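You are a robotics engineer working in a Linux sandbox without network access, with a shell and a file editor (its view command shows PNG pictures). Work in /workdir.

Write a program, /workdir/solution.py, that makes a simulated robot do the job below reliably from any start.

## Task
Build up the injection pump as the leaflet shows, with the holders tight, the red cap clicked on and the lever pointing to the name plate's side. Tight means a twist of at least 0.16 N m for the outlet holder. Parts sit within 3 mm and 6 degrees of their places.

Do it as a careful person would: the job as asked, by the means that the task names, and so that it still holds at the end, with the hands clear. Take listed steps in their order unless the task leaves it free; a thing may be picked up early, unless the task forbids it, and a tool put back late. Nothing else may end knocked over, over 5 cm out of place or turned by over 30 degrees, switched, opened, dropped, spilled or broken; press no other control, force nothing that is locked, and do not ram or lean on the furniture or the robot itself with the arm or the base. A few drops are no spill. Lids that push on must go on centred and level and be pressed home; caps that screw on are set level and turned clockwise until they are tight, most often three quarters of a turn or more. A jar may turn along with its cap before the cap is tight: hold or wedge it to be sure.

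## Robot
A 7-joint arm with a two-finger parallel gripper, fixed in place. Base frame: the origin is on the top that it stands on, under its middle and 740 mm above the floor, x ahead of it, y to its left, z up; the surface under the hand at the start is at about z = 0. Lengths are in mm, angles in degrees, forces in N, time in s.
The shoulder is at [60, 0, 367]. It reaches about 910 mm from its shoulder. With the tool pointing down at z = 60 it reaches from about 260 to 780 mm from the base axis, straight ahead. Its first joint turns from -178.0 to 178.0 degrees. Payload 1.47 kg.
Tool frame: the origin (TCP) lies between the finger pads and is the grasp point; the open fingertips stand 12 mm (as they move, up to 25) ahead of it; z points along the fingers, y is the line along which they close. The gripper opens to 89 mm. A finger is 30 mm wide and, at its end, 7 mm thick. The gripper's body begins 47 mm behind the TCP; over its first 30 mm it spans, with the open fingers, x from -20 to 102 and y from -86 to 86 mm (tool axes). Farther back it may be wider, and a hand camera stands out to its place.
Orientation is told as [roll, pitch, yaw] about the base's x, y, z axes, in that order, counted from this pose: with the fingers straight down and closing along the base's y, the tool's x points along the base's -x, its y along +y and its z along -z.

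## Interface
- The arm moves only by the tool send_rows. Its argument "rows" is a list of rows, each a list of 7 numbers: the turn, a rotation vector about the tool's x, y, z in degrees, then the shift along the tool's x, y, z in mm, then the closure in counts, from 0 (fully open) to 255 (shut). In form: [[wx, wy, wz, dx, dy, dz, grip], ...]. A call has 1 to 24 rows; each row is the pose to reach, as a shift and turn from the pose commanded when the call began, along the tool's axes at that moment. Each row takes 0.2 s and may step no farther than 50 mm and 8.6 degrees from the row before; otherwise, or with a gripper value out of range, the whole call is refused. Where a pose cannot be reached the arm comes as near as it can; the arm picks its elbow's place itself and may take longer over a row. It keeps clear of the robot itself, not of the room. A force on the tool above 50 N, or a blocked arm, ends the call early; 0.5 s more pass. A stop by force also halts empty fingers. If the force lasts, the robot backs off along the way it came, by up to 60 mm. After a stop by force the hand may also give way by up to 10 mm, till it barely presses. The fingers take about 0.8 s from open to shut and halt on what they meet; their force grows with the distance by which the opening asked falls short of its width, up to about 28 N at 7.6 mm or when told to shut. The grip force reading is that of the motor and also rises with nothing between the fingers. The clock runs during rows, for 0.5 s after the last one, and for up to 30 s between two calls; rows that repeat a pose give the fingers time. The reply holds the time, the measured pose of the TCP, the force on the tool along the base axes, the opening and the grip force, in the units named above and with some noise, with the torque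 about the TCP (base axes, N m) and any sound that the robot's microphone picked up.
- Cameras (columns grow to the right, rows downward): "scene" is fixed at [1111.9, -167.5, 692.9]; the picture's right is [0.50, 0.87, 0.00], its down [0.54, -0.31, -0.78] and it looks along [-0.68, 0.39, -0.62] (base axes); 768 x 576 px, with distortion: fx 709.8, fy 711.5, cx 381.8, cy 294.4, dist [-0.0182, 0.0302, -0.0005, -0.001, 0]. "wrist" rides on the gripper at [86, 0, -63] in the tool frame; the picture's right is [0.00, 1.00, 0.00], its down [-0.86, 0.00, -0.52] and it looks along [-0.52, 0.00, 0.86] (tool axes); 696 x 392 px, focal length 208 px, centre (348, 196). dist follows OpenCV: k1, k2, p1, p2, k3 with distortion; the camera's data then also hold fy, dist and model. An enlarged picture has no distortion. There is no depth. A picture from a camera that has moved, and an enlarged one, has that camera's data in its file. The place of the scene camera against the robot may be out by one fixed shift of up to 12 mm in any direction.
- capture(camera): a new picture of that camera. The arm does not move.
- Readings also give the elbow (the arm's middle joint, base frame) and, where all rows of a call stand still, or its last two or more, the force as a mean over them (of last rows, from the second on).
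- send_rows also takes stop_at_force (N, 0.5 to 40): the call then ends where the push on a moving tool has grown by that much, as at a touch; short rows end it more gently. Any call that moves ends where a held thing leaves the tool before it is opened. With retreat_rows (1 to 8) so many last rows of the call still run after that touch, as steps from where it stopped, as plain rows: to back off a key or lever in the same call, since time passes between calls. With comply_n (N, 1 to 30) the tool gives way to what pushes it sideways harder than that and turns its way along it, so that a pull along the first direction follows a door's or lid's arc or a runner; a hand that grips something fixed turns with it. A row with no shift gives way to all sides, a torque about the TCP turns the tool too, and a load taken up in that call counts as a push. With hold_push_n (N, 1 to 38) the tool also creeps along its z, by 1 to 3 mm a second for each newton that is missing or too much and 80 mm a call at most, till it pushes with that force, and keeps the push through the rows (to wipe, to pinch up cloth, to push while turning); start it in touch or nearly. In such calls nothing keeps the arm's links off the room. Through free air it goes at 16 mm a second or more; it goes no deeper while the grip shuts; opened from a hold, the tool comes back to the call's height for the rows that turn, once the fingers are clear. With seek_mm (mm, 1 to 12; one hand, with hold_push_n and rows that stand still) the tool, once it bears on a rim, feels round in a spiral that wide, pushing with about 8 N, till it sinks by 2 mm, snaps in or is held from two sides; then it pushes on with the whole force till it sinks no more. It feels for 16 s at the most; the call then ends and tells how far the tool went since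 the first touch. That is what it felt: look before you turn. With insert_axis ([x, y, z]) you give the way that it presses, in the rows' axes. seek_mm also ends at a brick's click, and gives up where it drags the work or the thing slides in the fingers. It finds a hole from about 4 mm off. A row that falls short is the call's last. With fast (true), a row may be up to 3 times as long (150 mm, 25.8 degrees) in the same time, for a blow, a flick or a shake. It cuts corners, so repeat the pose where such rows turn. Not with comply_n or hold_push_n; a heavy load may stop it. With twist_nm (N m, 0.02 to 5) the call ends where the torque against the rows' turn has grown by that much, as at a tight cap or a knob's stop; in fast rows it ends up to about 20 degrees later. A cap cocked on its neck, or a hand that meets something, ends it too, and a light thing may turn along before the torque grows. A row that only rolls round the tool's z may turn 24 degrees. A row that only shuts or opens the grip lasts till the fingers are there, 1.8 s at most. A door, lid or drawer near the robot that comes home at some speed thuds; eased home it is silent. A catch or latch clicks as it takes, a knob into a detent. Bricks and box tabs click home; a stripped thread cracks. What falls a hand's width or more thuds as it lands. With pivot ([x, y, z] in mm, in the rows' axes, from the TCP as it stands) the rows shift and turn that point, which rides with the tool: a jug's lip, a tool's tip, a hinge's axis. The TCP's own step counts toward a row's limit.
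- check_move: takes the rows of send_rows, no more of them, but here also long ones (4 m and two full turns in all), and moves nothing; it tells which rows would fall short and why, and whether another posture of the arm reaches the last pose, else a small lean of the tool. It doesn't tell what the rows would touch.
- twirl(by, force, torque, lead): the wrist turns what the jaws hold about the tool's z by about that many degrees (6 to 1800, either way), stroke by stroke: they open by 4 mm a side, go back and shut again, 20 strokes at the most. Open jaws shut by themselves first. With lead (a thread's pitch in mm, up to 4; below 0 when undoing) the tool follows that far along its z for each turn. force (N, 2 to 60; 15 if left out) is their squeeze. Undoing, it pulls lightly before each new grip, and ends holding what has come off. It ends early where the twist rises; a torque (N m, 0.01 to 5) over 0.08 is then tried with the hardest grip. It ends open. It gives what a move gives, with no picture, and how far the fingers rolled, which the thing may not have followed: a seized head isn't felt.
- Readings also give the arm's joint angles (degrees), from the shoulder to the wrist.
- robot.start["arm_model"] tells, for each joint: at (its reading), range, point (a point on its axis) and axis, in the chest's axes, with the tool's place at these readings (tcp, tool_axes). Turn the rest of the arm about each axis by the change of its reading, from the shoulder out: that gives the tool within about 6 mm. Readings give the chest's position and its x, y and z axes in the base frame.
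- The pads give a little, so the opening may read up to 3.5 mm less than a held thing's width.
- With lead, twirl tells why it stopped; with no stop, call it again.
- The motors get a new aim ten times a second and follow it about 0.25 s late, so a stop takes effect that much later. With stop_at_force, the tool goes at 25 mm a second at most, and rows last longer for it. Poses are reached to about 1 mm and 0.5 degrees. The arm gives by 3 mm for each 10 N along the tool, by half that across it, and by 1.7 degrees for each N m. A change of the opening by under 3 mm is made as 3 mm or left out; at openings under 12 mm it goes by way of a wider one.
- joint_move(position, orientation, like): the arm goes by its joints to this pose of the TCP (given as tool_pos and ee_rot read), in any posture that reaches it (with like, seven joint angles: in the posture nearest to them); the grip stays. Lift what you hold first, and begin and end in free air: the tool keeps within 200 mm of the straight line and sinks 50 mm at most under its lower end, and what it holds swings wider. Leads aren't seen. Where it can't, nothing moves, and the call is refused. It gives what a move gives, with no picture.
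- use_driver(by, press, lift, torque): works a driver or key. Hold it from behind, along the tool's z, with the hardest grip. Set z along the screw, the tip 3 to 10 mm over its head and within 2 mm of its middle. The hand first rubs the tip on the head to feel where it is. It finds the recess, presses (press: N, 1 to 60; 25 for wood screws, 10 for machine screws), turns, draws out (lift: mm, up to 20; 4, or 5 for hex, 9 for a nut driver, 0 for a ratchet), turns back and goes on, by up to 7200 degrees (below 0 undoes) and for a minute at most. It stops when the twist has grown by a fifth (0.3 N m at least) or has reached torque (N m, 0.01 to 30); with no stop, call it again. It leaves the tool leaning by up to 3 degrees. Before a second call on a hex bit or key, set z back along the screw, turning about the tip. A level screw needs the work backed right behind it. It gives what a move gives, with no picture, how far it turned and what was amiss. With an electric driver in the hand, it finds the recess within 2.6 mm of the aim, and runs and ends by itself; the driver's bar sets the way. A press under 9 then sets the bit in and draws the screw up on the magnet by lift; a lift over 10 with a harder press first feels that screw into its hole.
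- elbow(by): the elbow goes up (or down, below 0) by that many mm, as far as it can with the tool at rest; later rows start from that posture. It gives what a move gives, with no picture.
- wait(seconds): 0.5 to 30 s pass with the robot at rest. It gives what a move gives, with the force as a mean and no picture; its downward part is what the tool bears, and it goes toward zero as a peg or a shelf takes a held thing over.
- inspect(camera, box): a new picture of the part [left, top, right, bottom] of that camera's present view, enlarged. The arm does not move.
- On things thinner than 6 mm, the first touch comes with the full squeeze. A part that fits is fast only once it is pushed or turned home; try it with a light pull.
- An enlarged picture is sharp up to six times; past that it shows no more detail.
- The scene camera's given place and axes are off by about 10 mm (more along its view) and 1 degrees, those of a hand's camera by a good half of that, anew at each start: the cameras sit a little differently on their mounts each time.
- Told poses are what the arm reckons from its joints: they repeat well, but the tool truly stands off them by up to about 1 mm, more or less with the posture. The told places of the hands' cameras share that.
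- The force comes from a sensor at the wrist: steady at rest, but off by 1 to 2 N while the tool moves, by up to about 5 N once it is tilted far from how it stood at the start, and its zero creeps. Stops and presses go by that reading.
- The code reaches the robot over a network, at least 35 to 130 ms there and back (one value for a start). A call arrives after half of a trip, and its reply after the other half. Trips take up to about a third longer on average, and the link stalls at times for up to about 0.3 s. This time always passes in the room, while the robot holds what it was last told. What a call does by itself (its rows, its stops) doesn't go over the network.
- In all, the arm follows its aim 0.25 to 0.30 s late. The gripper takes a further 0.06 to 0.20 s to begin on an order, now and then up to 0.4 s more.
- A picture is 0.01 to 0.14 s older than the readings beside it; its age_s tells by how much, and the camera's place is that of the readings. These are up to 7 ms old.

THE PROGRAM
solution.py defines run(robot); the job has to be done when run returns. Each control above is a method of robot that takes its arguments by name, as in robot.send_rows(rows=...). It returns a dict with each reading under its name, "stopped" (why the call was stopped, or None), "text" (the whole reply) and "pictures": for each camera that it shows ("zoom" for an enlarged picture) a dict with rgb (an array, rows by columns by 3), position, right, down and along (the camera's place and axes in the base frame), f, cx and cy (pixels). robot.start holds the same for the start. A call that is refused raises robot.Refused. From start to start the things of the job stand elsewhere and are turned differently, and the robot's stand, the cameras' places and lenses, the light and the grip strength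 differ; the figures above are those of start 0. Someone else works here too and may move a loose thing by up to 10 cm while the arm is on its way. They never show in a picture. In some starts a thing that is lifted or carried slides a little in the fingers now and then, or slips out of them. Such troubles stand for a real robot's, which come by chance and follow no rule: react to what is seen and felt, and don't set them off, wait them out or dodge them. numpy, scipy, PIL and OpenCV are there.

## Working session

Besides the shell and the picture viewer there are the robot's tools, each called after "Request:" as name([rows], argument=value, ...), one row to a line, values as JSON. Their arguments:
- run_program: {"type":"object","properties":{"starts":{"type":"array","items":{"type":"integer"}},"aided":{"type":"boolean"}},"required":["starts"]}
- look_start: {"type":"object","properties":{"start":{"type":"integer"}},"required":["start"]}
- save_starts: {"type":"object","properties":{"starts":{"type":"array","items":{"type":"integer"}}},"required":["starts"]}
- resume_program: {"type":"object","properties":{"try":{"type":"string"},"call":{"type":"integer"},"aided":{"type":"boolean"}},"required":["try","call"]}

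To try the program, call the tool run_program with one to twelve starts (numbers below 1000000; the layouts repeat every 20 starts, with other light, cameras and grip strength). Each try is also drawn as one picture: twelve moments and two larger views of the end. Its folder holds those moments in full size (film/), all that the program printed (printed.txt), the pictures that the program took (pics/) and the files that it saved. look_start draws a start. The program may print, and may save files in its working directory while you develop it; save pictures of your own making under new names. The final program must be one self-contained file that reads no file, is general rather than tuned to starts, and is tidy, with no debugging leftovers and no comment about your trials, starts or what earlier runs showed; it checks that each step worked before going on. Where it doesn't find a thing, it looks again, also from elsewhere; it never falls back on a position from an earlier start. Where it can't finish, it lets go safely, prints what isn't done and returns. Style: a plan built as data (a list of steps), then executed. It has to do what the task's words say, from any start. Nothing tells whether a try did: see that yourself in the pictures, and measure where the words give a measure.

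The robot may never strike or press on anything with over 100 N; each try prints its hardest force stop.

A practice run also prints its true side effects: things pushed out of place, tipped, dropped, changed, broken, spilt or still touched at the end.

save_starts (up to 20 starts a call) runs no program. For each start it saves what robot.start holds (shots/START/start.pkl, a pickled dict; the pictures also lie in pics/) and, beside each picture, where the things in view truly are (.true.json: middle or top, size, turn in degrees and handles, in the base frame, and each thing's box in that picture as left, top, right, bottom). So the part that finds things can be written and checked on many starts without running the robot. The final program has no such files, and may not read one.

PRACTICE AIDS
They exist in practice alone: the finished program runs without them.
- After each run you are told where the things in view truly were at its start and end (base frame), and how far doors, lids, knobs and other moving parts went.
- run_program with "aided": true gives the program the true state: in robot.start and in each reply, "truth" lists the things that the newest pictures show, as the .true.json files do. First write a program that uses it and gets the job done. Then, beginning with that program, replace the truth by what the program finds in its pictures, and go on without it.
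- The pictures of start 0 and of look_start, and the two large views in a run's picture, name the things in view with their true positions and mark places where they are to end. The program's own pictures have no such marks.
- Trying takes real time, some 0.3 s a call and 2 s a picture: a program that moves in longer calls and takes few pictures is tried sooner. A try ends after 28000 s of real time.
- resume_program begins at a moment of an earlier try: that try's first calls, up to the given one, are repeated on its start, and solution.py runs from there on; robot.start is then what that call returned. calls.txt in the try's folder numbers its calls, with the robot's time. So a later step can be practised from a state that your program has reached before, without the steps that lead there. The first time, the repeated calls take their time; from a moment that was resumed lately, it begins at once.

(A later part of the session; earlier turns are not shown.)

```bash
cd /workdir && cat src/c_arm.py src/d_models.py src/e_camera.py src/f_plan.py
```

```text
# ---------------------------------------------------------- hand and arm

FULL_OPENING = 88.9
PAD_HALF_WIDTH, PAD_LENGTH = 15.0, 38.0
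EYE = (86, 0, -63)  # the wrist camera, in the tool's axes
STAND = Thing(Shape(Box((-150, 141), (-136, 225), (68, 103)), cylinder(112, 0, 70),
                    cylinder(66, 100, 430, (60, 0)), cylinder(45, 100, 900, (-115, 180))), np.eye(4))


def fingertip(opening):
    """How far the fingertips stand ahead of the TCP; they swing on a linkage."""
    return np.sqrt(55 ** 2 - (opening / 2 - 9) ** 2) - 29.7


@lru_cache(maxsize=None)
def fingers(opening):
    """The two fingers in the tool's axes, their ends first."""
    half, tip = opening / 2, fingertip(opening)
    finger = [(15, half, half + 7, tip - 41, tip), (11, half + 7, half + 14, tip - 44, tip - 8.5),
              (12, half + 4, half + 19, tip - 70, tip - 40), (12, half + 19, half + 31, tip - 70, tip - 47),
              (12, half + 31, half + 42, tip - 70, tip - 56), (12, 20, 54 + 0.42 * opening, -80, tip - 62)]
    return Shape(*(Box((-x, x), (side * inner, side * outer), (back, front))
                   for x, inner, outer, back, front in finger for side in (-1, 1)))


@lru_cache(maxsize=None)
def hand(opening):
    """The fingers with the gripper's body and its camera."""
    return Shape(*fingers(opening).pieces,
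                 Box((-22, 22), (-52, 52), (-77, -47)), Box((-38, 38), (-52, 52), (-150, -77)),
                 Box((-60, -30), (-19, 19), (-130, -88)), Box((72, 108), (-18, 18), (-100, -58)),
                 Box((30, 85), (-10, 10), (-145, -90)), Box((-40, 40), (-56, 56), (-180, -150)))


@lru_cache(maxsize=None)
def hand_points(opening):
    """Points on the hand, and the room that each needs; only the fingers' ends may come close."""
    pieces = hand(opening).pieces
    ends = np.vstack([piece.surface(5.5) for piece in pieces[:4]])
    rest = np.vstack([piece.surface(13) for piece in pieces[4:]])
    return np.vstack([ends, rest]), np.r_[np.zeros(len(ends)), np.full(len(rest), 2.5)]


def told_pose(reading):
    return shift(*reading["tool_pos"]) @ turn("xyz", reading["ee_rot"]) @ FINGERS_DOWN


class Kinematics:
    """The arm's joints, for many postures at once."""
    MARGINS = np.array([12, 10, 100, 8, 36, 25, 13])

    def __init__(self, start):
        model = start["arm_model"]
        chest = shift(*start["chest position"])
        chest[:3, :3] = np.transpose(start["chest axes"])
        self.home = np.array(model["at"], float)
        self.low, self.high = np.transpose(model["range"]) + np.array([self.MARGINS, -self.MARGINS])
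        self.points = carry(chest, np.array(model["point"], float))
        self.axes = unit(np.array(model["axis"]) @ chest[:3, :3].T)
        self.tool = told_pose(start)

    def forward(self, postures):
        """The tool's poses, and each joint's point and axis."""
        pose = np.tile(np.eye(4), (len(postures), 1, 1))
        points, axes = [], []
        for point, axis, change in zip(self.points, self.axes, np.radians(postures - self.home).T):
            points.append(pose[:, :3] @ np.r_[point, 1])
            axes.append(pose[:, :3, :3] @ axis)
            cross = np.zeros((4, 4))
            cross[:3] = np.c_[np.cross(np.eye(3), axis), np.cross(point, axis)]
            change = change[:, None, None]
            pose = pose @ (np.eye(4) + np.sin(change) * cross + (1 - np.cos(change)) * (cross @ cross))
        return pose @ self.tool, np.stack(points, 1), np.stack(axes, 1)

    def solve(self, poses, postures, rounds=30):
        """From given postures to ones that reach the poses, elbow up; also tells which are usable."""
        postures = np.array(postures, float)
        for round_ in range(rounds):
            tool, points, axes = self.forward(postures)
            spin = Rotation.from_matrix(poses[:, :3, :3] @ tool[:, :3, :3].swapaxes(1, 2)).as_rotvec()
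            error = np.c_[(poses[:, :3, 3] - tool[:, :3, 3]) / 300, spin]
            jacobian = np.concatenate([np.cross(axes, tool[:, None, :3, 3] - points) / 300, axes], 2)
            wish = np.zeros_like(postures)
            if round_ < rounds - 5:
                wish[:, 2] = -0.15 * postures[:, 2]
                wish = np.radians(wish + 1.5 * (np.clip(postures, self.low + 14, self.high - 14) - postures))
            rest = error - np.einsum("nj,njk->nk", wish, jacobian)
            damped = jacobian.swapaxes(1, 2) @ jacobian + 2e-3 * np.eye(6)
            step = np.degrees(wish + (jacobian @ np.linalg.solve(damped, rest[..., None]))[..., 0])
            postures += step / np.maximum(1, abs(step).max(1, keepdims=True) / 25)
        return postures, (self.play(postures) > 0) & (norm(error, axis=1) < 1e-3)

    def play(self, postures):
        """For each posture, how near a joint comes to the end of its range."""
        return np.minimum(postures - self.low, self.high - postures).min(1)

    def seeds(self, poses):
        """For each pose, postures to start solving from: the arm toward it, the wrist wound every way."""
        wrist = poses[:, :3] @ (0, 0, -240, 1) - self.points[0]
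        wrists = grid([-80, 0, 80], [-120, 0, 120])
        seeds = np.tile([0.0, 15, 0, 110, 0, 55, 0], (len(poses), len(wrists), 1))
        seeds[..., 0] = np.degrees(np.arctan2(wrist[:, 1], wrist[:, 0]))[:, None]
        seeds[..., [4, 6]] = wrists
        return seeds

    def balls(self, postures):
        """The tool's poses, and centres of balls that fill the forearm and the wrist."""
        tool, points, axes = self.forward(postures)
        forearm = [points[:, 5] - back * axes[:, 4] for back in range(0, 350, 40)]
        motor = [points[:, 5] + side * axes[:, 5] for side in (-40, 40)]
        flange = [points[:, 6] - back * axes[:, 6] for back in (30, 65, 100)]
        return tool, np.stack(forearm + motor + flange, 1)


class Arm:
    """The robot's controls, with moves planned round the things in the room."""
    LINK_RADIUS = 55.0
    WIDE_GAP, NARROW_GAP = 14.0, 4.0

    def __init__(self, robot, obstacles):
        self.robot, self.obstacles = robot, obstacles
        self.reading = robot.start
        self.kinematics = Kinematics(robot.start)
        self.opening = FULL_OPENING
        self.held = None
        self.at_rest = True

    @property
    def pose(self):
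        return told_pose(self.reading)

    @property
    def posture(self):
        return np.array(self.reading["joint angles"], float)

    @property
    def width(self):
        return round(self.reading["grip_width"])

    @property
    def downward(self):
        """Straight down, in the tool's axes."""
        return (-UP @ self.pose[:3, :3]).tolist()

    def call(self, control, **arguments):
        self.reading = getattr(self.robot, control)(**arguments)
        self.at_rest = control == "wait"
        return self.reading

    def rest(self):
        if not self.at_rest:
            self.call("wait", seconds=0.5)

    def send(self, steps, **options):
        closure = float(np.clip(255 * (1 - self.opening / FULL_OPENING), 0, 255))
        return self.call("send_rows", rows=[[*map(float, np.roll(step, 3)), closure] for step in steps], **options)

    def grip(self, opening):
        self.opening = opening
        return self.send([np.zeros(6)] * 2)["grip_width"]

    def line(self, target, stride=20.0, **options):
        """Moves straight to a pose; tells whether a force or a limit cut the move short."""
        way = between(self.pose, target)
        count = int(np.clip(np.ceil(max(norm(way[:3]) / stride, norm(way[3:]) / 5)), 1, 23))
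        steps = [way * min(1, (number + 1) / count) for number in range(count + 1)]
        return bool(self.send(steps, **options)["stopped"])

    def trim(self, target):
        """Takes out what is left of the way to a pose, unless the tool touches something."""
        free = np.array(self.reading["contact_force"])
        for _ in range(3):
            way = between(self.pose, target)
            if norm(way[:3]) < 0.55 and norm(way[3:]) < 0.4 or norm(self.reading["contact_force"] - free) > 2.5:
                break
            self.line(target)

    def room(self, tools, opening, obstacles):
        """For each pose of the tool, the gap between the hand and the obstacles."""
        points, needs = hand_points(opening)
        return np.concatenate([(distance(obstacles, carry(tools[first:first + 100], points)) - needs).min(1)
                               for first in range(0, len(tools), 100)])

    def link_room(self, postures):
        """For each posture, the gap between the arm's links and the room."""
        balls = self.kinematics.balls(postures)[1]
        gaps = distance(self.obstacles(), balls, self.LINK_RADIUS + Shape.FAR)
        return np.minimum(gaps, balls[..., 2]).min(1) - self.LINK_RADIUS

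    def body_room(self, postures):
        """For each posture, the gap that the arm, the hand and its load keep from the room."""
        tools = self.kinematics.forward(postures)[0]
        points, needs = hand_points(self.width)
        if self.held:
            load = carry(self.held.pose, self.held.shape.surface())
            points, needs = np.vstack([points, load]), np.r_[needs, np.zeros(len(load))]
        points = carry(tools, points)
        gaps = np.minimum(distance(self.obstacles(), points), points[..., 2]) - needs
        return np.minimum(gaps.min(1), self.link_room(postures))

    def postures_for(self, poses, then=(), spare=1.0):
        """For each pose the best posture and its cost, infinite where there is none.

        From that posture the arm can go on through the poses listed in then. With spare, it keeps more room.
        """
        seeds = self.kinematics.seeds(poses)
        count = seeds.shape[1]
        postures, usable = self.kinematics.solve(np.repeat(poses, count, 0), seeds.reshape(-1, 7))
        onward = postures.copy()
        for later in (poses, *then):
            live = np.flatnonzero(usable)
            if len(live):
                reached, good = self.kinematics.solve(later[live // count], onward[live], 12)
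                usable[live] = (good & (abs(reached - onward[live]).max(1) < 45)
                                & (self.kinematics.play(reached) > 3 * spare) & (self.link_room(reached) > 4 + 7 * spare))
                onward[live] = reached
        cost = norm((postures - self.posture) * [2, 2, 2, 2, 1, 1, 0.5], axis=1) + abs(postures[:, 2])
        cost = np.where(usable, cost, np.inf).reshape(-1, count)
        return postures.reshape(-1, count, 7)[np.arange(len(poses)), cost.argmin(1)], cost.min(1)

    def raised(self, posture, rise):
        """A posture with the tool higher, and nearer to the base where it would be out of reach."""
        tool = self.kinematics.forward(posture[None])[0][0]
        inward = unit((self.kinematics.points[0] - tool[:3, 3]) * (1, 1, 0))
        poses = np.array([moved(tool, rise * (UP + share * inward)) for share in (0, 0.3, 0.8, -0.5)])
        postures, usable = self.kinematics.solve(poses, np.tile(posture, (len(poses), 1)), 15)
        return postures[usable][0] if usable.any() else posture

    def leg_room(self, start, end, ends):
        """The smallest gap on a leg; a route may leave and reach a tight spot without being faulted for it."""
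        postures = np.linspace(start, end, int(norm((end - start) * [12, 12, 8, 9, 5, 5, 3]) / 14) + 2)
        from_ends = norm(postures[:, None] - ends, axis=-1)
        allowance = np.maximum(self.WIDE_GAP + 1.5 - self.body_room(ends) - 2 * from_ends, 0).max(1)
        return (self.body_room(postures) + allowance).min()

    def routes(self, goal):
        """Lists of postures that lead to the goal, the more direct ones first."""
        start = self.posture
        yield [goal]
        for rise in (50, 110, 190, 290):
            above_start, above_goal = self.raised(start, rise), self.raised(goal, rise)
            yield [self.raised((start + goal) / 2, rise), goal]
            yield [above_start, goal]
            yield [above_goal, goal]
            yield [above_start, above_goal, goal]
            yield [above_start, self.raised((above_start + above_goal) / 2, rise), above_goal, goal]

    def swing(self, start, end, target=None):
        """Goes by the joints; in halves where the tool would stray far from a straight line or the arm refuses."""
        tools = self.kinematics.forward(np.linspace(start, end, 9))[0]
        places, target = tools[:, :3, 3], tools[-1] if target is None else target
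        strays = norm(places - np.linspace(places[0], places[-1], 9), axis=1).max() > 110
        if not (strays or places[:, 2].min() < places[[0, -1], 2].min() - 30 or abs(end - start).max() > 160):
            angles = Rotation.from_matrix((target @ FINGERS_DOWN)[:3, :3]).as_euler("xyz", degrees=True)
            try:
                self.call("joint_move", position=target[:3, 3].tolist(), orientation=angles.tolist(), like=end.tolist())
            except self.robot.Refused:
                note("refused", start.round(), end.round())  #DBG
                if abs(end - start).max() > 12:
                    return self.swing_in_halves(start, end, target)
                self.line(target)
            if self.reading["stopped"]:
                raise Trouble(f"the arm was stopped on its way: {self.reading['stopped']}")
        else:
            self.swing_in_halves(start, end, target)

    def swing_in_halves(self, start, end, target):
        self.swing(start, (start + end) / 2)
        self.swing((start + end) / 2, end, target)

    def travel(self, target, posture):
        """Takes the tool through free air to a pose, in the given posture; tells whether there was a way."""
        ends = np.array([self.posture, posture])
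        best, best_gap = None, self.NARROW_GAP
        for route in self.routes(posture):
            legs = list(zip([ends[0]] + route, route))
            gap = min(self.leg_room(*leg, ends) for leg in legs)
            if gap > best_gap + 1:
                best, best_gap = legs, gap
            if gap >= self.WIDE_GAP:
                break
        if best is None:
            return False
        for start, end in best[:-1]:
            self.swing(start, end)
        self.swing(*best[-1], target)
        return norm(between(self.pose, target)) < 5


# ------------------------------------------------- the pump and its bench
# Pump axes: the origin is on the bench under the middle port, x points to the
# governor's end, and the name plate is on the side of -y.

PORTS = [(-58, 0), (0, 0), (58, 0)]
NECK, SHAFT, DIPSTICK_HOLE = (128, 20), (128, -22), (-112, 0)
PUMP = Shape(
    Box((-130, 154), (-57, 57), (0, 6)), Box((-84, 92), (-35, 35), (6, 55)), Box((-87, 87), (-23, 23), (55, 94)),
    Box((-76, 76), (-28, -23), (60, 88)), Box((92, 150), (-41, 41), (6, 66)), Box((-132, -90), (-24, 24), (6, 66)),
    Box((-146, -132), (-24, 24), (10, 58)),
    *(cylinder(5.5, 6, 11, (x, y)) for x in (-120.5, 143.5) for y in (-47, 47)),
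    *(Lathe([(0, 94), (13.5, 94), (13.5, 104.8), (12.3, 106), (9.25, 106), (8.25, 105), (0, 105)], port)
      for port in PORTS),
    Lathe([(0, 66), (14.5, 66), (14.5, 70.6), (10, 70.6), (10, 79.8), (8.8, 81), (6.4, 81), (0, 76)], NECK),
    cylinder(9, 66, 71, SHAFT, exact=True), Box((124, 132), (-26, -18), (71, 85.7), exact=True),
    Lathe([(0, 65), (4.87, 66), (0, 66)], DIPSTICK_HOLE))
PUMP_MARKS = Shape(*(piece for piece in PUMP.pieces if piece.exact))
BENCH_TOP = Box((-240, 440), (-425, 330), (-30, 0))
NEIGHBOUR = Shape(Box((-460, -243), (-80, 30), (0, 8)), Box((-440, -252), (-72, 22), (0, 105)),
                  *(Box((-660, -220), (108 + 0.6 * z, 420), (z, z + 30)) for z in range(0, 270, 30)),
                  Box((-900, 900), (420, 900), (0, 900)))
SHEET = Shape(Box((-210, 210), (0, 297), (-1, 0), exact=True))
SHEET_AND_PROP = Shape(Box((-213, 213), (-1.5, 300), (-60, 2)), Box((-213, 213), (60, 200), (-170, -60)))
SHEET_LEAN = shift(z=11) @ turn("x", 59)


def ring_mark(radius, height, at):
    return Lathe([(0, height - 0.5), (radius, height), (0, height)], at)


BLOCK = Shape(Box((-75, 75), (-95, 95), (0, 46), exact=True), ring_mark(4, 46, (0, -75)),
              *(ring_mark(9, 46, (x, 75)) for x in (-50, 0, 50)))
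WOOD = (0.25, -0.33)


# --------------------------------------------------------------- the parts
# Every part has its origin at its lower end and z upward, as it sits in the pump.

@dataclass(eq=False)
class Band:
    """A place to grip: the pads close along the frame's y and touch along its z, over the span."""
    width: float
    span: tuple
    frame: np.ndarray = field(default_factory=shift)
    spins: range = range(1)
    tilts: range = range(-180, 180, 15)


@dataclass(eq=False)
class Kind:
    name: str
    shape: Shape
    tint: tuple          # log(red / green) and log(blue / green), less those of the bench
    rests: list          # tilt and origin's height of each way in which it lies or stands
    bands: list
    drop: float          # from this high above its seat it is guided home
    entry: float         # this high above its seat it first meets the pump
    round: bool = True
    heavy: bool = False
    coiled: bool = False  # its outline does not show how it leans

    @property
    def turns(self):
        """The turns about its own axis that leave it looking the same."""
        return np.array([turn("z", spin) for spin in range(0, 360 if self.round else 1, 15)])


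def end_to_end(length, lean):
    """The grip on both ends of a part that lies with its top this many degrees below the level."""
    return Band(length + 0.4, (-2, 2), shift(z=length / 2) @ turn("x", 90 + lean), range(0, 360, 180), range(-60, 61, 10))


ELEMENT = Kind(
    "pumping element",
    Shape(Lathe([(0, 0), (4, 0), (4, 11), (8, 11), (8, 37.5), (11.5, 37.5), (11.5, 51.4), (10.9, 52), (5.75, 52),
                 (4.75, 51), (4.75, 41), (0, 41)])),
    (0, 0), [(0, 0), (180, 52), (82, 5.8)], [Band(23, (37.5, 51.4)), Band(16, (11, 37.5))], drop=15, entry=38)
VALVE = Kind(
    "delivery valve",
    Shape(Lathe([(0, 0), (4.4, 0), (4.4, 9), (11.5, 9), (11.5, 20.4), (10.9, 21), (4.7, 21), (4.7, 30.5), (3.2, 32),
                 (0, 32)])),
    (0, 0), [(90, 11.5), (50, 3.4), (131, 23.5)], [Band(23, (9, 20.4))], drop=4, entry=9)
SPRING = Kind(
    "delivery spring", Shape(Lathe([(5.2, 0.7), (7.7, 0.7), (7.7, 21.5), (5.2, 21.5), (5.2, 0.7)])),
    (-0.35, 0.4), [(0, 0), (90, 7.8)], [Band(15.6, (0, 21))], drop=4, entry=11, coiled=True)
HOLDER = Kind(
    "outlet holder",
    Shape(Lathe([(0, 30), (13.85, 30), (13.85, 1), (14.85, 0), (16.8, 0), (16.8, 39), (14.8, 41), (0, 41)]),
          cylinder(15.3, 41, 68), Lathe([(0, 68), (6.9, 68), (6.9, 77), (5.5, 80), (0, 80)])),
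    (0.1, -0.42), [(96.6, 21), (90, 16.8), (0, 0)], [Band(33.6, (0, 39)), end_to_end(80, 6.6)],
    drop=0, entry=54, heavy=True)
CAP = Kind(
    "red cap", Shape(Lathe([(0, 15), (10, 15), (10, 0), (14.5, 0), (14.5, 17), (12.5, 19), (0, 19)])),
    (0.7, 0), [(0, 0), (180, 19), (90, 14.5)], [Band(29, (0, 17))], drop=2, entry=11)
LEVER = Kind(
    "lever",
    Shape(cylinder(11, 0, 13, exact=True), Box((-4.4, 4.4), (-4.4, 4.4), (12.9, 13), exact=True),
          Box((9, 45), (-4.3, 4.3), (1.6, 7.2), exact=True), cylinder(3, 7, 12, (40, 0)),
          Lathe([(0, 11.85), (4.7, 12.15), (3, 16), (0, 16)], (40, 0))),
    (0, 0), [(0, 0), (176, 13.8)],
    [Band(22, (0, 13), spins=range(0, 360, 30), tilts=range(-45, 46, 15)),
     Band(8.7, (-14, 14), shift(28, 0, 4.4) @ turn("y", 90), range(0, 360, 180))], drop=6, entry=16, round=False)
DIPSTICK = Kind(
    "dipstick",
    Shape(Lathe([(0, 0), (1.8, 0), (3, 1.2), (0, 1.2)]), cylinder(3, 1.2, 38),
          Lathe([(0, 38), (8, 38), (8, 41), (6.5, 41), (6.5, 62), (4.5, 64), (0, 64)])),
    (0.2, -1.15), [(93.7, 10.2), (0, 8), (180, 64)],
    [Band(13, (43, 62)), Band(6, (2, 36)), end_to_end(64, 3.7)], drop=18, entry=38)
KINDS = [ELEMENT, VALVE, SPRING, HOLDER, CAP, LEVER, DIPSTICK]
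STATIONS = [(kind, shift(x, y, z)) for kind, y, z in ((VALVE, 25, 37), (SPRING, -25, 46)) for x in (-50, 0, 50)]
# ------------------------------------------------------- the wrist camera

def camera_pose(picture):
    pose = shift(*picture["position"])
    pose[:3, :3] = np.transpose([picture["right"], picture["down"], picture["along"]])
    return pose


class Camera:
    """Takes the wrist camera to where it sees a place well, and takes enlarged pictures."""
    AIM = 14.0  # from the tool's axis to the middle of the view that the fingers leave free

    def __init__(self, arm):
        self.arm = arm
        self.whole = View(arm.reading["pictures"]["wrist"], camera_pose(arm.reading["pictures"]["wrist"]))
        self.mount = self.told_mount = inv(arm.pose) @ self.whole.pose
        self.gains = np.ones(3)

    def picture(self, point, radius):
        """An enlarged picture of what lies within a radius of the point."""
        self.arm.rest()
        whole, pose = self.whole, self.arm.pose @ self.mount
        ball = point + radius * unit(grid(*[(-1, 0, 1)] * 3))
        pixels = np.clip(whole.project(carry(whole.pose @ inv(pose), ball)), 0, whole.size)
        half = np.clip((np.ptp(pixels, axis=0) / whole.size).max(), 1 / 6, 1) * whole.size / 2
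        centre = np.clip((pixels.min(0) + pixels.max(0)) / 2, half, whole.size - half)
        box = np.r_[centre - half, centre + half].tolist()
        return View(self.arm.robot.inspect(camera="wrist", box=box)["pictures"]["zoom"], pose, self.gains)

    def balance(self, points):
        """Takes out the colour cast, given a table of points that are mostly on something grey."""
        view = self.picture(points.mean((0, 1)), 120)
        grey = np.median(view.colours(points)[view.shows(points)], 0) / self.gains
        self.gains = grey.mean() / grey

    def viewpoints(self, point, away, slant):
        """Poses of the tool from which the camera sees the point at this slant and distance."""
        back = shift(z=away) @ turn("y", self.AIM) @ FINGERS_DOWN @ shift(*-self.mount[:3, 3])
        return np.array([shift(*point) @ turn("ZYZ", (bearing, slant, spin)) @ back
                         for bearing in (range(0, 360, 45) if slant else [0]) for spin in range(0, 360, 45)])

    def face(self, point, away, covers=(), unlike=(), slants=(0, 17, 34, 48), side=np.zeros(3)):
        """Goes where nothing covers the point, and tells whether it could.

        It prefers to look from the given side, with the tool turned far from its poses in unlike.
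        """
        for slant in slants:
            tools = self.viewpoints(point, away, slant)
            tools = tools[self.arm.room(tools, self.arm.width, self.arm.obstacles()) > 20]
            around = point + 12 * grid((-1, 1), (-1, 1), [0])
            tools = tools[[not hidden(around, eye, covers, 0.8 * away).any() for eye in (tools @ self.mount)[:, :3, 3]]]
            if not len(tools):
                continue
            postures, costs = self.arm.postures_for(tools)
            costs -= [6 * min((norm(between(other, tool)[3:]) for other in unlike), default=0) for tool in tools]
            costs -= 3 * ((tools @ self.mount)[:, :3, 3] - point) @ side
            for best in np.argsort(costs)[:3]:
                if np.isfinite(costs[best]) and self.arm.travel(tools[best], postures[best]):
                    return True
        return False

    def calibrate(self, tools, seen):
        """Finds the true mount from poses of the tool and the pump's poses before the camera there.

        Gives the pump's pose and how well the sights agree on it.
        """
        marks = np.array([(*DIPSTICK_HOLE, 66), (*PORTS[0], 106), (*PORTS[2], 106), (*NECK, 81), (*SHAFT, 85)], float)
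        first = tools[0] @ self.mount @ seen[0]
        level = shift(*first[:2, 3]) @ turn("z", np.degrees(np.arctan2(first[1, 0], first[0, 0])))
        leeway = np.r_[10, 10, 15, 1, 1, 1, 50, 50, 0.7, 0.1, 0.1, 10]

        def misfit(change):
            errors = carry(np.array(tools) @ self.told_mount @ twist(change[:6]) @ seen - level @ twist(change[6:]), marks)
            return np.r_[errors.ravel(), change / leeway]

        fit = least_squares(misfit, np.zeros(12), loss="soft_l1")
        self.mount = self.told_mount @ twist(fit.x[:6])
        return level @ twist(fit.x[6:]), np.sqrt(np.mean(fit.fun[:-12] ** 2))


def green_spots(scene):
    """Places where the scene camera sees green standing out, the likeliest first."""
    ticks = np.arange(-800, 801, 4.0)
    places = grid(ticks, ticks, [55]).reshape(len(ticks), -1, 3)
    plan = scene.colours(places)
    red, green, blue = np.moveaxis(np.log((plan + 8) / (cv2.medianBlur(plan.astype(np.uint8), 75) + 8.0)), -1, 0)
    off_axis = norm(places - scene.onto(scene.centre, places[0, 0]), axis=-1)
    weight = np.clip((np.minimum(green - red, green - blue) - 0.04) / 0.1, 0, 1) * (green < 0) * scene.shows(places)
    weight *= np.exp(-(off_axis / 600) ** 2) * (abs(norm(places, axis=-1) - 500) < 300)
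    for _ in range(3):
        spot = places[np.unravel_index(cv2.GaussianBlur(weight, (0, 0), 15).argmax(), weight.shape)]
        for _ in range(3):
            near = norm(places - spot, axis=-1) < 170
            spot = np.average(places[near], 0, weight[near] + 1e-9)
        weight[near] = 0
        yield spot




# ------------------------------------------------------------------ the job

@dataclass(eq=False)
class Step:
    """One part to fit. Its seat is in the pump's axes; finish tells what is done to it there."""
    name: str
    kind: Kind
    seat: np.ndarray
    finish: str = "nothing"


PLAN = [Step(f"{kind.name} {number}", kind, shift(*port, height), finish)
        for kind, height, finish in ((ELEMENT, 68.7, "nothing"), (VALVE, 111.7, "nothing"), (SPRING, 132.7, "nothing"),
                                     (HOLDER, 100, "tighten"))
        for number, port in enumerate(PORTS, 1)]
PLAN += [Step("lever", LEVER, shift(*SHAFT, 71) @ turn("z", -90)),
         Step("red cap", CAP, shift(*NECK, 70.6), "press"),
         Step("dipstick", DIPSTICK, shift(*DIPSTICK_HOLE, 28))]
```

```bash
cd /workdir && cat src/g_bench.py
```

```text
# --------------------------------------------- what is where on the bench

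UNKNOWN_ROOM = Thing(Shape(Box((-1200, 1200), (-1200, 1200), (0, 270))), np.eye(4))
SURVEY_ROUNDS = [  # places in the pump's axes, and the slants to see them from
    (grid([-170, 15, 200, 385], [-270, -80, 110], [20])[[0, 1, 2, 5, 4, 3, 6, 7, 8, 11, 10, 9]], (0, 17, 34)),
    (grid([-150, -40, 110, 290, 400], [-350, -180, 0, 120, 250], [20]), (25, 34, 0))]


def spun(shape, pose, degrees):
    return about_middle(shape, pose, [turn("z", value) for value in degrees])


class Bench:
    """Finds the things on the bench and keeps track of them."""

    def __init__(self, robot):
        self.arm = Arm(robot, self.obstacles)
        self.camera = Camera(self.arm)
        self.scenery = [UNKNOWN_ROOM]
        self.pump = self.block = None
        self.loose, self.fitted = [], {}

    def obstacles(self, but=None):
        things = [STAND, *self.scenery, self.pump, self.block, *self.loose, *self.fitted.values()]
        return [thing for thing in things if thing and thing is not but]

    def covers(self, but=None):
        """What may stand in front of a thing in a picture."""
        carried = [Thing(fingers(self.arm.width), np.eye(4)), self.arm.held]
        return ([thing for thing in self.obstacles(but) if thing is not UNKNOWN_ROOM]
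                + [replace(thing, pose=self.arm.pose @ thing.pose) for thing in carried if thing and thing is not but])

    def at(self, *place):
        """A point given in the pump's axes."""
        return self.pump.pose[:3] @ (*place, 1)

    def spot_pump(self):
        """The pump's rough pose."""
        picture = self.arm.robot.capture(camera="scene")["pictures"]["scene"]
        for spot in green_spots(View(picture, camera_pose(picture))):
            if not self.camera.face(spot, 340):
                continue
            view, pose = self.camera.picture(spot, 260), shift(*spot[:2])
            for spins, reach in ((range(0, 360, 5), 110), (range(-9, 10, 3), 30), (range(-4, 5, 2), 12)):
                score, pose = search(view, PUMP, spun(PUMP, pose, spins), reach, 3.0)
            if score > 0.35:
                return pose
        raise Trouble("the pump is nowhere to be seen")

    def sight_pump(self, pose, rough):
        """The share of the pump's edges that were found from here, and its pose as it appears."""
        if rough:
            view = self.camera.picture(Thing(PUMP, pose).middle, 170)
            _, pose = search(view, PUMP, [pose], 40, 2.5)
            ray = unit(view.eye - Thing(PUMP_MARKS, pose).middle)
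            guesses = [search(view, PUMP_MARKS, spun(PUMP, moved(pose, step * ray), range(-3, 4)), 8, 1.0)[1]
                       for step in range(-28, 29, 4)]
            _, pose = best_of(refine([view], PUMP, guess, (5, 5, 5, 0.4, 0.4, 1), reaches=(3, 2.5, 2, 1.5))
                              for guess in guesses)
        places = carry(pose, np.array([(-85, 0, 88), (29, 0, 102), (128, 0, 78)], float))
        views = [self.camera.picture(place, 44) for place in places]
        guesses = [search(views[1], PUMP_MARKS, [moved(pose, rise * UP)], 4, 0.5)[1] for rise in (-3, 0, 3)]
        return best_of(refine(views, PUMP, guess, (3, 3, 5, 1, 1, 1)) for guess in guesses + [pose])

    def find_pump(self):
        """Finds the pump, and from several views of it also how the wrist camera sits on its mount."""
        pose, sights, tried = self.spot_pump(), [], []
        for slant in (0, 0, 30, 30, 30, 0, 15, 30, 15, 0):
            if not self.camera.face(pose[:3] @ (8, 0, 85, 1), 300 + 2 * slant, unlike=tried, slants=(slant, 15)):
                continue
            tried.append(self.arm.pose)
            share, seen = self.sight_pump(pose, rough=len(sights) < 2)
            note("pump %.2f" % share)  #DBG
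            if share > 0.6:
                sights.append((share, self.arm.pose, inv(self.arm.pose @ self.camera.mount) @ seen))
                pose, disagreement = self.camera.calibrate(*list(zip(*sights))[1:])
                if disagreement > 0.45:
                    sights.pop(np.argmin([sight[0] for sight in sights]))
                elif len(sights) == 5:
                    self.pump = Thing(PUMP, pose)
                    return
        raise Trouble("the pump could not be measured")

    def find_leaflet(self):
        for away in (520, 450, 600):
            middle = self.at(30, 230, 135)
            if not self.camera.face(middle, away, slants=(38, 25), side=-self.pump.pose[:3, 1]):
                continue
            view = self.camera.picture(middle, 0.63 * away)
            feet = [self.pump.pose @ shift(x, y) @ SHEET_LEAN for x, y in grid(range(-50, 111, 40), range(90, 211, 30))]
            _, pose = best_of(search(view, SHEET, spun(SHEET, foot, range(-14, 15, 2)), 25, 4.0) for foot in feet)
            score, pose = search(view, SHEET, spun(SHEET, pose, range(-2, 3)), 12, 3.0)
            note("leaflet %.2f" % score)  #DBG
            if score > 0.7:
                return Thing(SHEET_AND_PROP, pose)
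        raise Trouble("the leaflet is nowhere to be seen")

    def find_block(self):
        """Finds the block and the valves and springs that still stand on it."""
        for x, y in ((300, -25), (300, -170), (330, 110), (120, -200)):
            pose = self.pump.pose @ shift(x, y)
            if not self.camera.face(pose[:3, 3], 420, [STAND]):
                continue
            view = self.camera.picture(pose[:3, 3], 230)
            for spins, reach in ((range(0, 360, 4), 140), ((-3, -1.5, 0, 1.5, 3, 177, 178.5, 180, 181.5, 183), 15)):
                score, pose = search(view, BLOCK, spun(BLOCK, pose, spins), reach, 2.0, WOOD)
            view = self.camera.picture(Thing(BLOCK, pose).middle, 125)
            share, pose = refine([view], BLOCK, pose, (4, 4, 0.1, 0.05, 0.05, 2), reaches=(4, 2.5, 1.5, 1))
            note("block %.2f %.2f" % (score, share))  #DBG
            if score > 0.7 and share > 0.5:
                self.block = Thing(BLOCK, pose)
                return self.take_stock(view)
        raise Trouble("the parts block is nowhere to be seen")

    def take_stock(self, view):
        """Adds the valves and springs that show in their places on the block."""
        for kind, place in STATIONS:
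            part = Thing(kind.shape, self.block.pose @ place, kind)
            seen = evidence(view, part, self.covers())
            if seen.edges > 0.4 and seen.colour > 0.25 and all(norm(part.middle - other.middle) > 10 for other in self.loose):
                self.loose.append(part)

    def missing(self):
        """The kinds of which fewer parts are known than the plan needs."""
        known = [part.kind for part in (*self.loose, *self.fitted.values())]
        return [kind for kind in KINDS if known.count(kind) < sum(step.kind is kind for step in PLAN)]

    def guesses(self, view, pixel, kind, floor):
        """The poses in which a part at rest on a floor best explains the picture round a pixel, and their odds."""
        for number, (tilt, height) in enumerate(kind.rests):
            pose = shift(z=floor + height) @ turn("y", tilt)
            middle = Thing(kind.shape, pose).middle
            pose = moved(pose, view.onto(pixel, middle) - middle)
            turns = not (kind.round and tilt % 180 == 0)
            for spins, reach, cell in ((range(0, 360, 15), kind.shape.radius, 1.5), (range(-9, 10, 3), 4, 0.8)):
                poses = spun(kind.shape, pose, spins if turns else [0])
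                score, pose = search(view, kind.shape, poses, reach, cell, kind.tint)
                if score < 0.45:
                    break
            else:
                yield pose, 0.6 if number else 1.0

    def identify(self, view, point, floor=0.0, kinds=KINDS):
        """The part that best explains what shows at a point, if there is one."""
        best, best_weight, covers = None, 0, self.covers()
        near = view.colours((point + grid(np.arange(-20, 21), np.arange(-20, 21), [0]))[None])
        for kind in kinds:
            if (likeness(near, kind.tint) > 0.5).mean() < 0.02:
                continue
            for guess, odds in self.guesses(view, view.project(point), kind, floor):
                _, pose = refine([view], kind.shape, guess, (2, 2, 0.3, 0.5, 0.5, 4), covers, reaches=(2, 1.5, 1))
                part = Thing(kind.shape, pose, kind)
                seen = evidence(view, part, covers)
                gaps = distance(covers, carry(pose, kind.shape.surface()) + 2 * UP)
                clear = gaps.min() > -3 and np.mean(gaps < 1) < 0.15
                weight = odds * (seen.edges - 0.38) * seen.length * np.sqrt(seen.colour)
                LOG.append((point, part, seen, clear, weight))  #DBG
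                if clear and seen.shown > 0.5 and seen.colour > 0.18 and weight > best_weight:
                    best, best_weight = part, weight
        return best

    def measure(self, part):
        """Corrects a loose part's pose from close by; tells whether it is still there."""
        view, covers = self.camera.picture(part.middle, part.shape.radius + 10), self.covers(but=part)
        changes = twist(grid(steps_to(4, 0.6), steps_to(4, 0.6), [0], [0], [0], steps_to(4, 2)))
        guess = likeliest(view, part.shape, about_middle(part.shape, part.pose, changes), covers)
        share, pose = refine([view], part.shape, guess, (1, 1, 0.5, 0.5, 0.5, 2), covers)
        note("measure %.2f" % share, between(part.pose, pose))  #DBG
        if share > 0.45:
            part.pose = pose
        return share > 0.45

    def measure_load(self):
        """Corrects the pose of the held part in the hand, where it may have slid or swung between the pads."""
        arm = self.arm
        view = self.camera.picture(carry(arm.pose, arm.held.middle[None])[0], arm.held.shape.radius + 12)
        shape, pose, covers = arm.held.shape, arm.pose @ arm.held.pose, self.covers(but=arm.held)
        fits, swings = [], 0.01 if arm.held.kind.coiled else 1
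        for slide, swing, doubt in ((0, 0, 0), (3, 4, 0.08), (14, 40, 0.14)):
            changes = twist(grid(steps_to(slide, 0.8), [0], steps_to(slide, 0.8), [0], steps_to(swing * swings, 4), [0]))
            guess = likeliest(view, shape, about_middle(shape, pose, changes, arm.pose), covers)
            share, fitted = refine([view], shape, guess, (1.2, 0.4, 1.2, 0.5 * swings, 2 * swings, swings), covers, arm.pose)
            fits.append((share - doubt, fitted))
            if share > 0.72:
                break
        share, pose = best_of(fits)
        note("load", np.array([fit[0] for fit in fits]), between(arm.pose @ arm.held.pose, pose))  #DBG
        if share > 0.3:
            arm.held.pose = inv(arm.pose) @ pose

    def pump_from_here(self, place):
        """The pump's pose as it is seen round a place on it, which takes out the arm's error in this posture."""
        parts = [Placed(piece, inv(self.pump.pose) @ part.pose) for part in self.fitted.values()
                 for piece in part.shape.pieces]
        others = [thing for thing in self.covers(but=self.pump) if thing not in self.fitted.values()]
        view = self.camera.picture(place, 70)
        share, pose = refine([view], Shape(*PUMP.pieces, *parts), self.pump.pose, (1, 1, 0.7, 0.05, 0.05, 0.1), others)
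        note("pump %.2f" % share, between(self.pump.pose, pose))  #DBG
        return pose if share > 0.4 else self.pump.pose

    def free_spots(self):
        """Places on the bench with room round them, those that are handy for the arm first."""
        spots = carry(self.pump.pose, grid(range(-160, 361, 20), range(-340, 61, 20), [0]))
        room = distance(self.obstacles(), spots + 5 * UP, far=130)
        costs = np.where(room > 65, abs(norm(spots[:, :2], axis=1) - 480) / 3 - room, np.inf)
        while np.isfinite(costs.min()):
            spot = spots[costs.argmin()]
            costs[norm(spots - spot, axis=1) < 120] = np.inf
            yield spot

    def forget_gone(self, view, parts):
        for part in parts:
            covers = self.covers(but=part)
            _, pose = refine([view], part.shape, part.pose, (1, 1, 0.5, 0.5, 0.5, 2), covers, reaches=(2, 1.5, 1))
            seen = evidence(view, replace(part, pose=pose), covers)
            if seen.shown > 0.6 and (seen.edges < 0.25 or seen.colour < 0.05):
                self.loose.remove(part)

    def scan(self, view, spot, radius, on_block=False):
        """Adds the parts that show round a spot, on the bench or on the block."""
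        floor, ticks = BLOCK.high[2] if on_block else 0, np.arange(-radius, radius, 0.8)
        places = (spot * (1, 1, 0) + grid(ticks, ticks, [floor + 10])).reshape(len(ticks), -1, 3)
        plan, below = view.colours(places), view.onto(view.project(places), floor * UP)
        if on_block:
            unexplained = (likeness(plan, WOOD) < 0.3) & (distance([self.block], below - 15 * UP) < -2)
        else:
            unexplained = norm(edge_directions(plan - cv2.GaussianBlur(plan, (0, 0), 3)), axis=-1) > 0.6
            unexplained &= BENCH_TOP.distance(carry(inv(self.pump.pose), below) - 15 * UP) < -4
        unexplained &= view.shows(places, border=14)
        explained = self.covers(but=self.block if on_block else None)
        for _ in range(12):
            unexplained &= cv2.dilate(view.colours(places, view.silhouettes(explained)), np.ones((11, 11))) == 0
            _, amount, _, (column, row) = cv2.minMaxLoc(cv2.GaussianBlur(unexplained.astype(np.float32), (0, 0), 10))
            if amount < 0.05:
                break
            part = self.identify(view, places[row, column], floor, self.missing() if on_block else KINDS)
            explained = [part] if part else []
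            self.loose += explained
            unexplained &= norm(places - places[row, column], axis=-1) > 16

    def look_around(self, spot, radius=135, slants=(0, 17, 34)):
        """Brings the list of loose parts up to date round a spot."""
        while distance([STAND], spot * (1, 1, 0) + 85 * UP) < 25:
            spot = spot + 10 * unit(self.pump.pose[:3, 3] - spot) * (1, 1, 0)
        if self.camera.face(spot, 420, [STAND], slants=slants):
            view = self.camera.picture(spot, radius)
            self.forget_gone(view, [part for part in self.loose if norm((part.middle - spot)[:2]) < radius])
            self.scan(view, spot, radius)
            if VALVE in self.missing() or SPRING in self.missing():
                self.take_stock(view)

    def look_at_block(self):
        if self.camera.face(self.block.middle, 380, [STAND]):
            view = self.camera.picture(self.block.middle, 125)
            self.take_stock(view)
            self.scan(view, self.block.middle, 125, on_block=True)

    def examine(self, part):
        """Looks at a part from close by, to be sure of what it is and how it lies."""
        floor = BLOCK.high[2] if part.middle[2] > BLOCK.high[2] else 0
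        if self.camera.face(part.middle, 250, self.obstacles(but=part), slants=(30, 45, 17, 0)):
            self.loose.remove(part)
            found = self.identify(self.camera.picture(part.middle, 70), part.middle, floor)
            note("examine", part.kind.name, part.middle.round(), "%.0f" % angle(part.pose[:3, 2], UP), "->", found and (found.kind.name, "%.0f" % angle(found.pose[:3, 2], UP), (found.middle - part.middle).round(1)))  #DBG
            self.loose += [found] if found else []

    def examine_new(self, known):
        """Examines the parts that are not among the known ones, unless they stand in their places on the block."""
        places = np.array([(self.block.pose @ place)[:3, 3] for _, place in STATIONS])
        for part in self.loose[::-1]:
            if part not in known and norm(places - part.pose[:3, 3], axis=1).min() > 2:
                self.examine(part)

    @contextmanager
    def from_high_up(self):
        """Keeps the arm above everything while it is not known where things are."""
        self.scenery.append(UNKNOWN_ROOM)
        try:
            yield
        finally:
            self.scenery.remove(UNKNOWN_ROOM)

    def survey(self):
        """Forgets the loose things and finds them anew; looks again from elsewhere while any is missing."""
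        self.loose, self.block = [], None
        with self.from_high_up():
            self.find_block()
        for again, (spots, slants) in enumerate(SURVEY_ROUNDS):
            known = list(self.loose)
            with self.from_high_up():
                if again:
                    self.look_at_block()
                for spot in carry(self.pump.pose, spots):
                    if self.missing() or not again:
                        self.look_around(spot, slants=slants)
            self.examine_new(known)
            if not self.missing():
                return

    def look_for_missing(self, spot):
        """Looks for missing parts, first round a spot and then everywhere."""
        known = list(self.loose)
        self.look_around(spot, radius=150)
        if self.missing() and norm(spot - self.block.middle) < 220:
            self.look_at_block()
        self.examine_new(known)
        if self.missing():
            self.survey()

    def explore(self):
        """Finds whatever has not been found yet."""
        if not self.pump:
            self.find_pump()
            self.camera.balance(carry(self.pump.pose, grid(range(-100, 150, 5), range(-170, -65, 5), [0]))[None])
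        if UNKNOWN_ROOM in self.scenery:
            self.scenery = [self.find_leaflet(), Thing(NEIGHBOUR, self.pump.pose)]
        self.survey()
```

```bash
cd /workdir && cat src/h_grips.py dbg.py rec.py exp.py
```

```text
# ------------------------------------------------------ choosing the grips

LIFT = 70.0           # the hand comes down on a part, and leaves with it, over this height
LEAST_GAP = 0.8


@dataclass
class Hold:
    """A way to hold a part: the tool's pose in the part's axes."""
    cost: float
    tool: np.ndarray
    width: float


def pad_places(band, tilt):
    """Poses of the tool in the band's axes, with the pads further and less far over the band."""
    tip, facing = fingertip(band.width), turn("y", tilt) @ FINGERS_DOWN
    corners = carry(facing, grid((-PAD_HALF_WIDTH, PAD_HALF_WIDTH), [0], (tip - PAD_LENGTH, tip)))
    side = 1 if facing[0, 2] > -1e-6 else -1
    for past, low in grid((3.5, 5, 7, 10, 15, 20, 26), (-9, -6, -4, -1, 2, 4, 6, 10, 16)):
        yield moved(facing, (side * (past - (side * corners[:, 0]).max()), 0, band.span[0] + low - corners[:, 2].min()))


@lru_cache(maxsize=None)
def holds(kind):
    """The holds in which the pads bear on a band and nothing else touches the part, the firmest first."""
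    found = []
    for band in kind.bands:
        tip, jaws = fingertip(band.width), hand(band.width)
        axis = grid([0], [0], np.arange(*band.span, 0.5))
        for tilt in band.tilts:
            for place in pad_places(band, tilt):
                x, _, z = carry(inv(place), axis).T
                touching = (abs(x) < PAD_HALF_WIDTH - 1) & (z < tip - 1) & (z > tip - PAD_LENGTH + 3)
                contact = 0.5 * touching.sum()
                if contact < min(15 if kind.heavy else 5, np.ptp(band.span) - 1):
                    continue
                for spin in band.spins:
                    tool = band.frame @ turn("z", spin) @ place
                    body = carry(inv(tool), kind.shape.surface(3.0))
                    gaps = jaws.distance(body, far=5)
                    if gaps.min() > -0.3 and (gaps[body[:, 2] < tip - PAD_LENGTH] > 2).all():
                        end_on = max(0, 1 - angle(tool[:3] @ (*EYE, 1) - kind.shape.middle, UP) / 30)
                        cost = ((60 if kind.heavy else 12) / contact + abs(x[touching].mean()) / 25 + 2.5 * end_on
                                + angle(tool[:3, 2], -UP) / 60 + (tip - z[touching].mean()) / 60)
                        found.append(Hold(cost, tool, band.width))
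    return sorted(found, key=lambda hold: hold.cost)


def way_up(tools):
    """The steepest way up along which the pads slide past what is between them."""
    across = tools[..., :3, 1]
    return unit(UP - across * across[..., 2:])


@dataclass
class Approach:
    """A working pose of the tool, and the posture in which the arm comes down to it."""
    cost: float
    tool: np.ndarray
    posture: np.ndarray
    opening: float
    rise: float

    @property
    def above(self):
        return moved(self.tool, self.rise * way_up(self.tool))


class Planner:
    """Finds how a part can be taken so that it can also be put where it is wanted."""

    def __init__(self, bench):
        self.bench, self.arm = bench, bench.arm
        self.failed, self.slid = [], []

    def gaps(self, tools, width, opening, rise, obstacles):
        """For each working pose, the hand's gaps above the bench and from things at several heights over it."""
        corners = np.vstack([Shape(piece).corners for size in (width, opening) for piece in hand(size).pieces])
        gaps = [np.where((tools[:, 2, 2] < 0.1) & (way_up(tools)[:, 2] > 0.7), carry(tools, corners)[..., 2].min(1), 0)]
        for height, size in ((0, opening), (0, width), (12, opening), (25, opening), (45, opening), (rise, opening)):
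            live = np.min(gaps, 0) > LEAST_GAP
            gaps.append(np.zeros(len(tools)))
            if live.any():
                gaps[-1][live] = self.arm.room(moved(tools[live], height * way_up(tools[live])), size, obstacles)
        return np.array(gaps)

    def approaches(self, tools, extra, width, rise, part=None, spare=0.4):
        """For each row of a table of working poses, the best approach to one of them, or None.

        Spare, from 0 to 1, is how much room is kept for what is not known yet.
        """
        flat, obstacles = tools.reshape(-1, 4, 4), self.bench.obstacles(but=part)
        costs, openings = np.full(len(flat), np.inf), np.zeros(len(flat))
        for slack, price in ((11, 0), (5, 1)) if width else ((0, 0),):
            rated = np.flatnonzero(np.repeat(costs.reshape(tools.shape[:2]).min(1) > 2.5, tools.shape[1]))
            opening = min(round(width + slack), int(FULL_OPENING))
            if len(rated):
                gaps = self.gaps(flat[rated], width, opening, rise, obstacles)
                cost = price + (1.2 / np.maximum(gaps, 0.1)).sum(0) + (angle(flat[rated, :3, 2], -UP) / 65) ** 2
                better = (gaps.min(0) > LEAST_GAP + spare) & (cost < costs[rated])
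                costs[rated[better]], openings[rated[better]] = cost[better], opening
        costs += np.broadcast_to(extra, tools.shape[:2]).ravel()
        for other, price in self.failed:
            apart = norm(flat - other, axis=1)
            costs[(apart[:, 3] < 25) & (apart[:, :3].max(1) < 0.2)] += price
        live, postures = np.flatnonzero(np.isfinite(costs)), np.zeros((len(flat), 7))
        if len(live):
            postures[live], efforts = self.arm.postures_for(moved(flat[live], rise * way_up(flat[live])), [flat[live]], spare)
            costs[live] += efforts / 500
        best = costs.reshape(tools.shape[:2]).argmin(1) + tools.shape[1] * np.arange(len(tools))
        return [Approach(costs[at], flat[at], postures[at], openings[at], rise) if np.isfinite(costs[at]) else None
                for at in best]

    def deliveries(self, kind, tools, width, goal, part=None, spare=1.0):
        """For each pose of the tool in the part's axes, the best approach that takes the part to the goal."""
        places = [(moved(pose @ spin, drop * UP), drop / 8) for pose in goal.poses for spin in kind.turns
                  for drop in goal.drops]
        poses, extra = map(np.array, zip(*places))
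        return self.approaches(poses @ tools[:, None], extra, width, goal.rise, part, spare)

    def pickup(self, part, goal, without=None):
        """The cheapest approach to a part from which it can be taken to the goal, and the width gripped."""
        kind, without, best, better_than = part.kind, without or part, None, np.inf
        for width in (band.width for band in kind.bands):
            listed, batch = [hold for hold in holds(kind) if hold.width == width], 8 if kind.round else 60
            for first in range(0, len(listed), batch):
                if listed[first].cost + 2 > better_than:
                    break
                tools = np.array([hold.tool for hold in listed[first:first + batch]])
                picks = self.approaches(part.pose @ kind.turns @ tools[:, None], 0, width, LIFT, without)
                live = [at for at, pick in enumerate(picks) if pick]
                for at, put in zip(live, self.deliveries(kind, tools[live], width, goal, without) if live else []):
                    cost = listed[first + at].cost + picks[at].cost + (put.cost if put else np.inf)
                    if cost < better_than:
                        best, better_than = (replace(picks[at], cost=cost), width), cost
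        return best

    def strokes(self, part):
        """Shifts that slide a part, with little rolling, to where it can be gripped; the best first."""
        axis, body = part.pose[:3, 2], carry(part.pose, part.shape.surface())
        lying, obstacles, rated = abs(axis[2]) < 0.9, self.bench.obstacles(but=part), []
        listed = [hold for hold in holds(part.kind) if hold.width == part.kind.bands[0].width]
        tools = (part.pose @ part.kind.turns @ np.array([hold.tool for hold in listed[::7]])[:, None]).reshape(-1, 4, 4)
        tools = tools[self.gaps(tools, listed[0].width, listed[0].width, LIFT, [])[0] > LEAST_GAP]
        for spin, length in grid(range(0, 360, 10 if lying else 30), (40, 70, 110, 160, 210)):
            stroke = length * turn("z", spin)[:3, :3] @ (unit(axis * (1, 1, 0)) if lying else (1, 0, 0))
            rolling = abs(np.sin(np.radians(spin))) if lying else 0
            path = body + spaced(0, 1, 10 / length)[:, None, None] * stroke
            on_bench = BENCH_TOP.distance(carry(inv(self.bench.pump.pose), path[-1] * (1, 1, 0)) - 15 * UP).max() < -14
            gaps = distance(obstacles, path + 2 * UP).min(1)
            if rolling < 0.4 and on_bench and gaps.min() > min(gaps[0], 2) - 1:
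                pick, = self.approaches(moved(tools, stroke)[None], 0, listed[0].width, LIFT, part, spare=1)
                if pick:
                    repeats = sum(angle(stroke, earlier) < 30 for earlier in self.slid)
                    rated.append((pick.cost + repeats - gaps[-1] / 15 + length * (0.005 + 0.04 * rolling), stroke))
        return [stroke for _, stroke in sorted(rated, key=lambda pair: pair[0])]

    def block_strokes(self, part):
        """Short shifts that slide the block away from a part close beside it."""
        block = self.bench.block
        place = carry(inv(block.pose), part.middle[None])[0]
        away = block.pose[:3, :3] @ (np.clip(place, BLOCK.low, BLOCK.high) - place) * (1, 1, 0)
        others = [thing for thing in self.bench.obstacles(but=block)
                  if thing is not part and not (thing.kind and thing.middle[2] > BLOCK.high[2])]
        strokes = [length * unit(away) for length in (36, 24) if 1 < norm(away) < 60]
        return [stroke for stroke in strokes if distance(others, carry(block.pose, BLOCK.surface()) + stroke).min() > 8]

    def drag(self, thing, strokes):
        """An approach that puts the shut fingertips on a thing, and the first of the strokes that they can make."""
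        body, obstacles = carry(thing.pose, thing.shape.surface(2.0)), self.bench.obstacles(but=thing)
        cores = carry(thing.pose, grid([0], [0], np.array([0.5, 0.1, 0.9]) * thing.shape.high[2]))
        tops = [(*core[:2], body[norm((body - core)[:, :2], axis=1) < 8, 2].max()) for core in cores]
        leans = [turn("ZYZ", (bearing, lean, spin - bearing)) for lean in (0, 12, 17, 22, 28)
                 for spin in range(0, 360, 20) for bearing in range(0, 360 if lean else 1, 30)]
        tools = np.array([shift(*top) @ lean @ FINGERS_DOWN @ shift(z=-fingertip(0)) for top in tops for lean in leans])
        for stroke in strokes:
            usable = tools
            for share in spaced(0, 1, 40 / norm(stroke)):
                if len(usable):
                    usable = usable[self.arm.room(moved(usable, share * stroke - 5 * UP), 0, obstacles) > 1.5]
            if len(usable):
                usable = usable[np.isfinite(self.arm.postures_for(usable, [moved(usable, stroke)], 0)[1])]
            approach, = self.approaches(usable[None], 0, 0, LIFT, thing) if len(usable) else [None]
            if approach:
                return approach, stroke


@dataclass
class Goal:
    """Poses for a part, any of which will do; it may be let go from the heights in drops."""
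    poses: list
    drops: tuple = (0,)
    rise: float = LIFT
LOG=[]
NOTE={'f':None,'robot':None}
def note(*a):
    r=NOTE['robot'];line=('%4d '%r.n if r else '')+' '.join(map(str,a))
    if NOTE['f']: NOTE['f'].write(line+'\n');NOTE['f'].flush()
    else: print(line)
def snap(f):
    import pickle
    b=f.bench;r=NOTE['robot']
    if r is None: return
    pickle.dump(dict(mount=b.camera.mount,gains=b.camera.gains,pump=b.pump.pose,block=b.block.pose if b.block else None,sheet=b.scenery[0].pose,loose=[(KINDS.index(p.kind),p.pose) for p in b.loose],
      fitted=[(PLAN.index(s),t.pose) for s,t in b.fitted.items()],done=[PLAN.index(s) for s in f.done],opening=f.arm.opening),open('state%d.pkl'%r.n,'wb'))
    import os,shutil
    if not os.path.exists('bench.pkl'): shutil.copy('state%d.pkl'%r.n,'bench.pkl');note('loose',len(b.loose))
def revive(robot,first,d):
    now=robot.start;first['pictures']['wrist']['rgb']=np.zeros((392,696,3),np.uint8);robot.start=first
    robot=Recorder(robot);NOTE.update(f=open('log.txt','w'),robot=robot)
    b=Bench(robot);b.arm.reading=robot.wait(seconds=.5);b.pump=Thing(PUMP,d['pump']);b.block=Thing(BLOCK,d['block']);b.camera.mount=d['mount'];b.camera.gains=d['gains']
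    b.scenery=[Thing(SHEET_AND_PROP,d['sheet']),Thing(NEIGHBOUR,d['pump'])];b.loose=[Thing(KINDS[k].shape,p,KINDS[k]) for k,p in d['loose']]
    b.fitted={PLAN[i]:Thing(PLAN[i].kind.shape,p,PLAN[i].kind) for i,p in d.get('fitted',[])};b.arm.opening=d.get('opening',0)
    f=Fitter(b);f.done={PLAN[i] for i in d.get('done',[])};_pk.dump(d,open('bench.pkl','wb'));return f

import pickle as _pk, time as _tm
class Recorder:
    def __init__(s,robot):
        s.r=robot; s.start=robot.start; s.Refused=robot.Refused; s.f=open('record.pkl','wb'); s.n=0; s.put('start',{},robot.start)
    def put(s,name,k,r):
        if isinstance(r,dict):
            r=dict(r); r['pictures']={c:dict(p,rgb=cv2.imencode('.png',p['rgb'])[1]) for c,p in (r.get('pictures') or {}).items()}
        _pk.dump((name,k,r),s.f); s.f.flush()
    def __getattr__(s,name):
        def f(**k):
            pass
            try: r=getattr(s.r,name)(**k)
            except s.Refused as e: s.put(name,k,str(e)); raise
            s.n+=1; s.put(name,k,r); return r
        return f
np.set_printoptions(precision=2,suppress=True,linewidth=170)
_run=run
def run(robot):
    robot=Recorder(robot);NOTE.update(f=open('log.txt','w'),robot=robot)
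    _run(robot)
```

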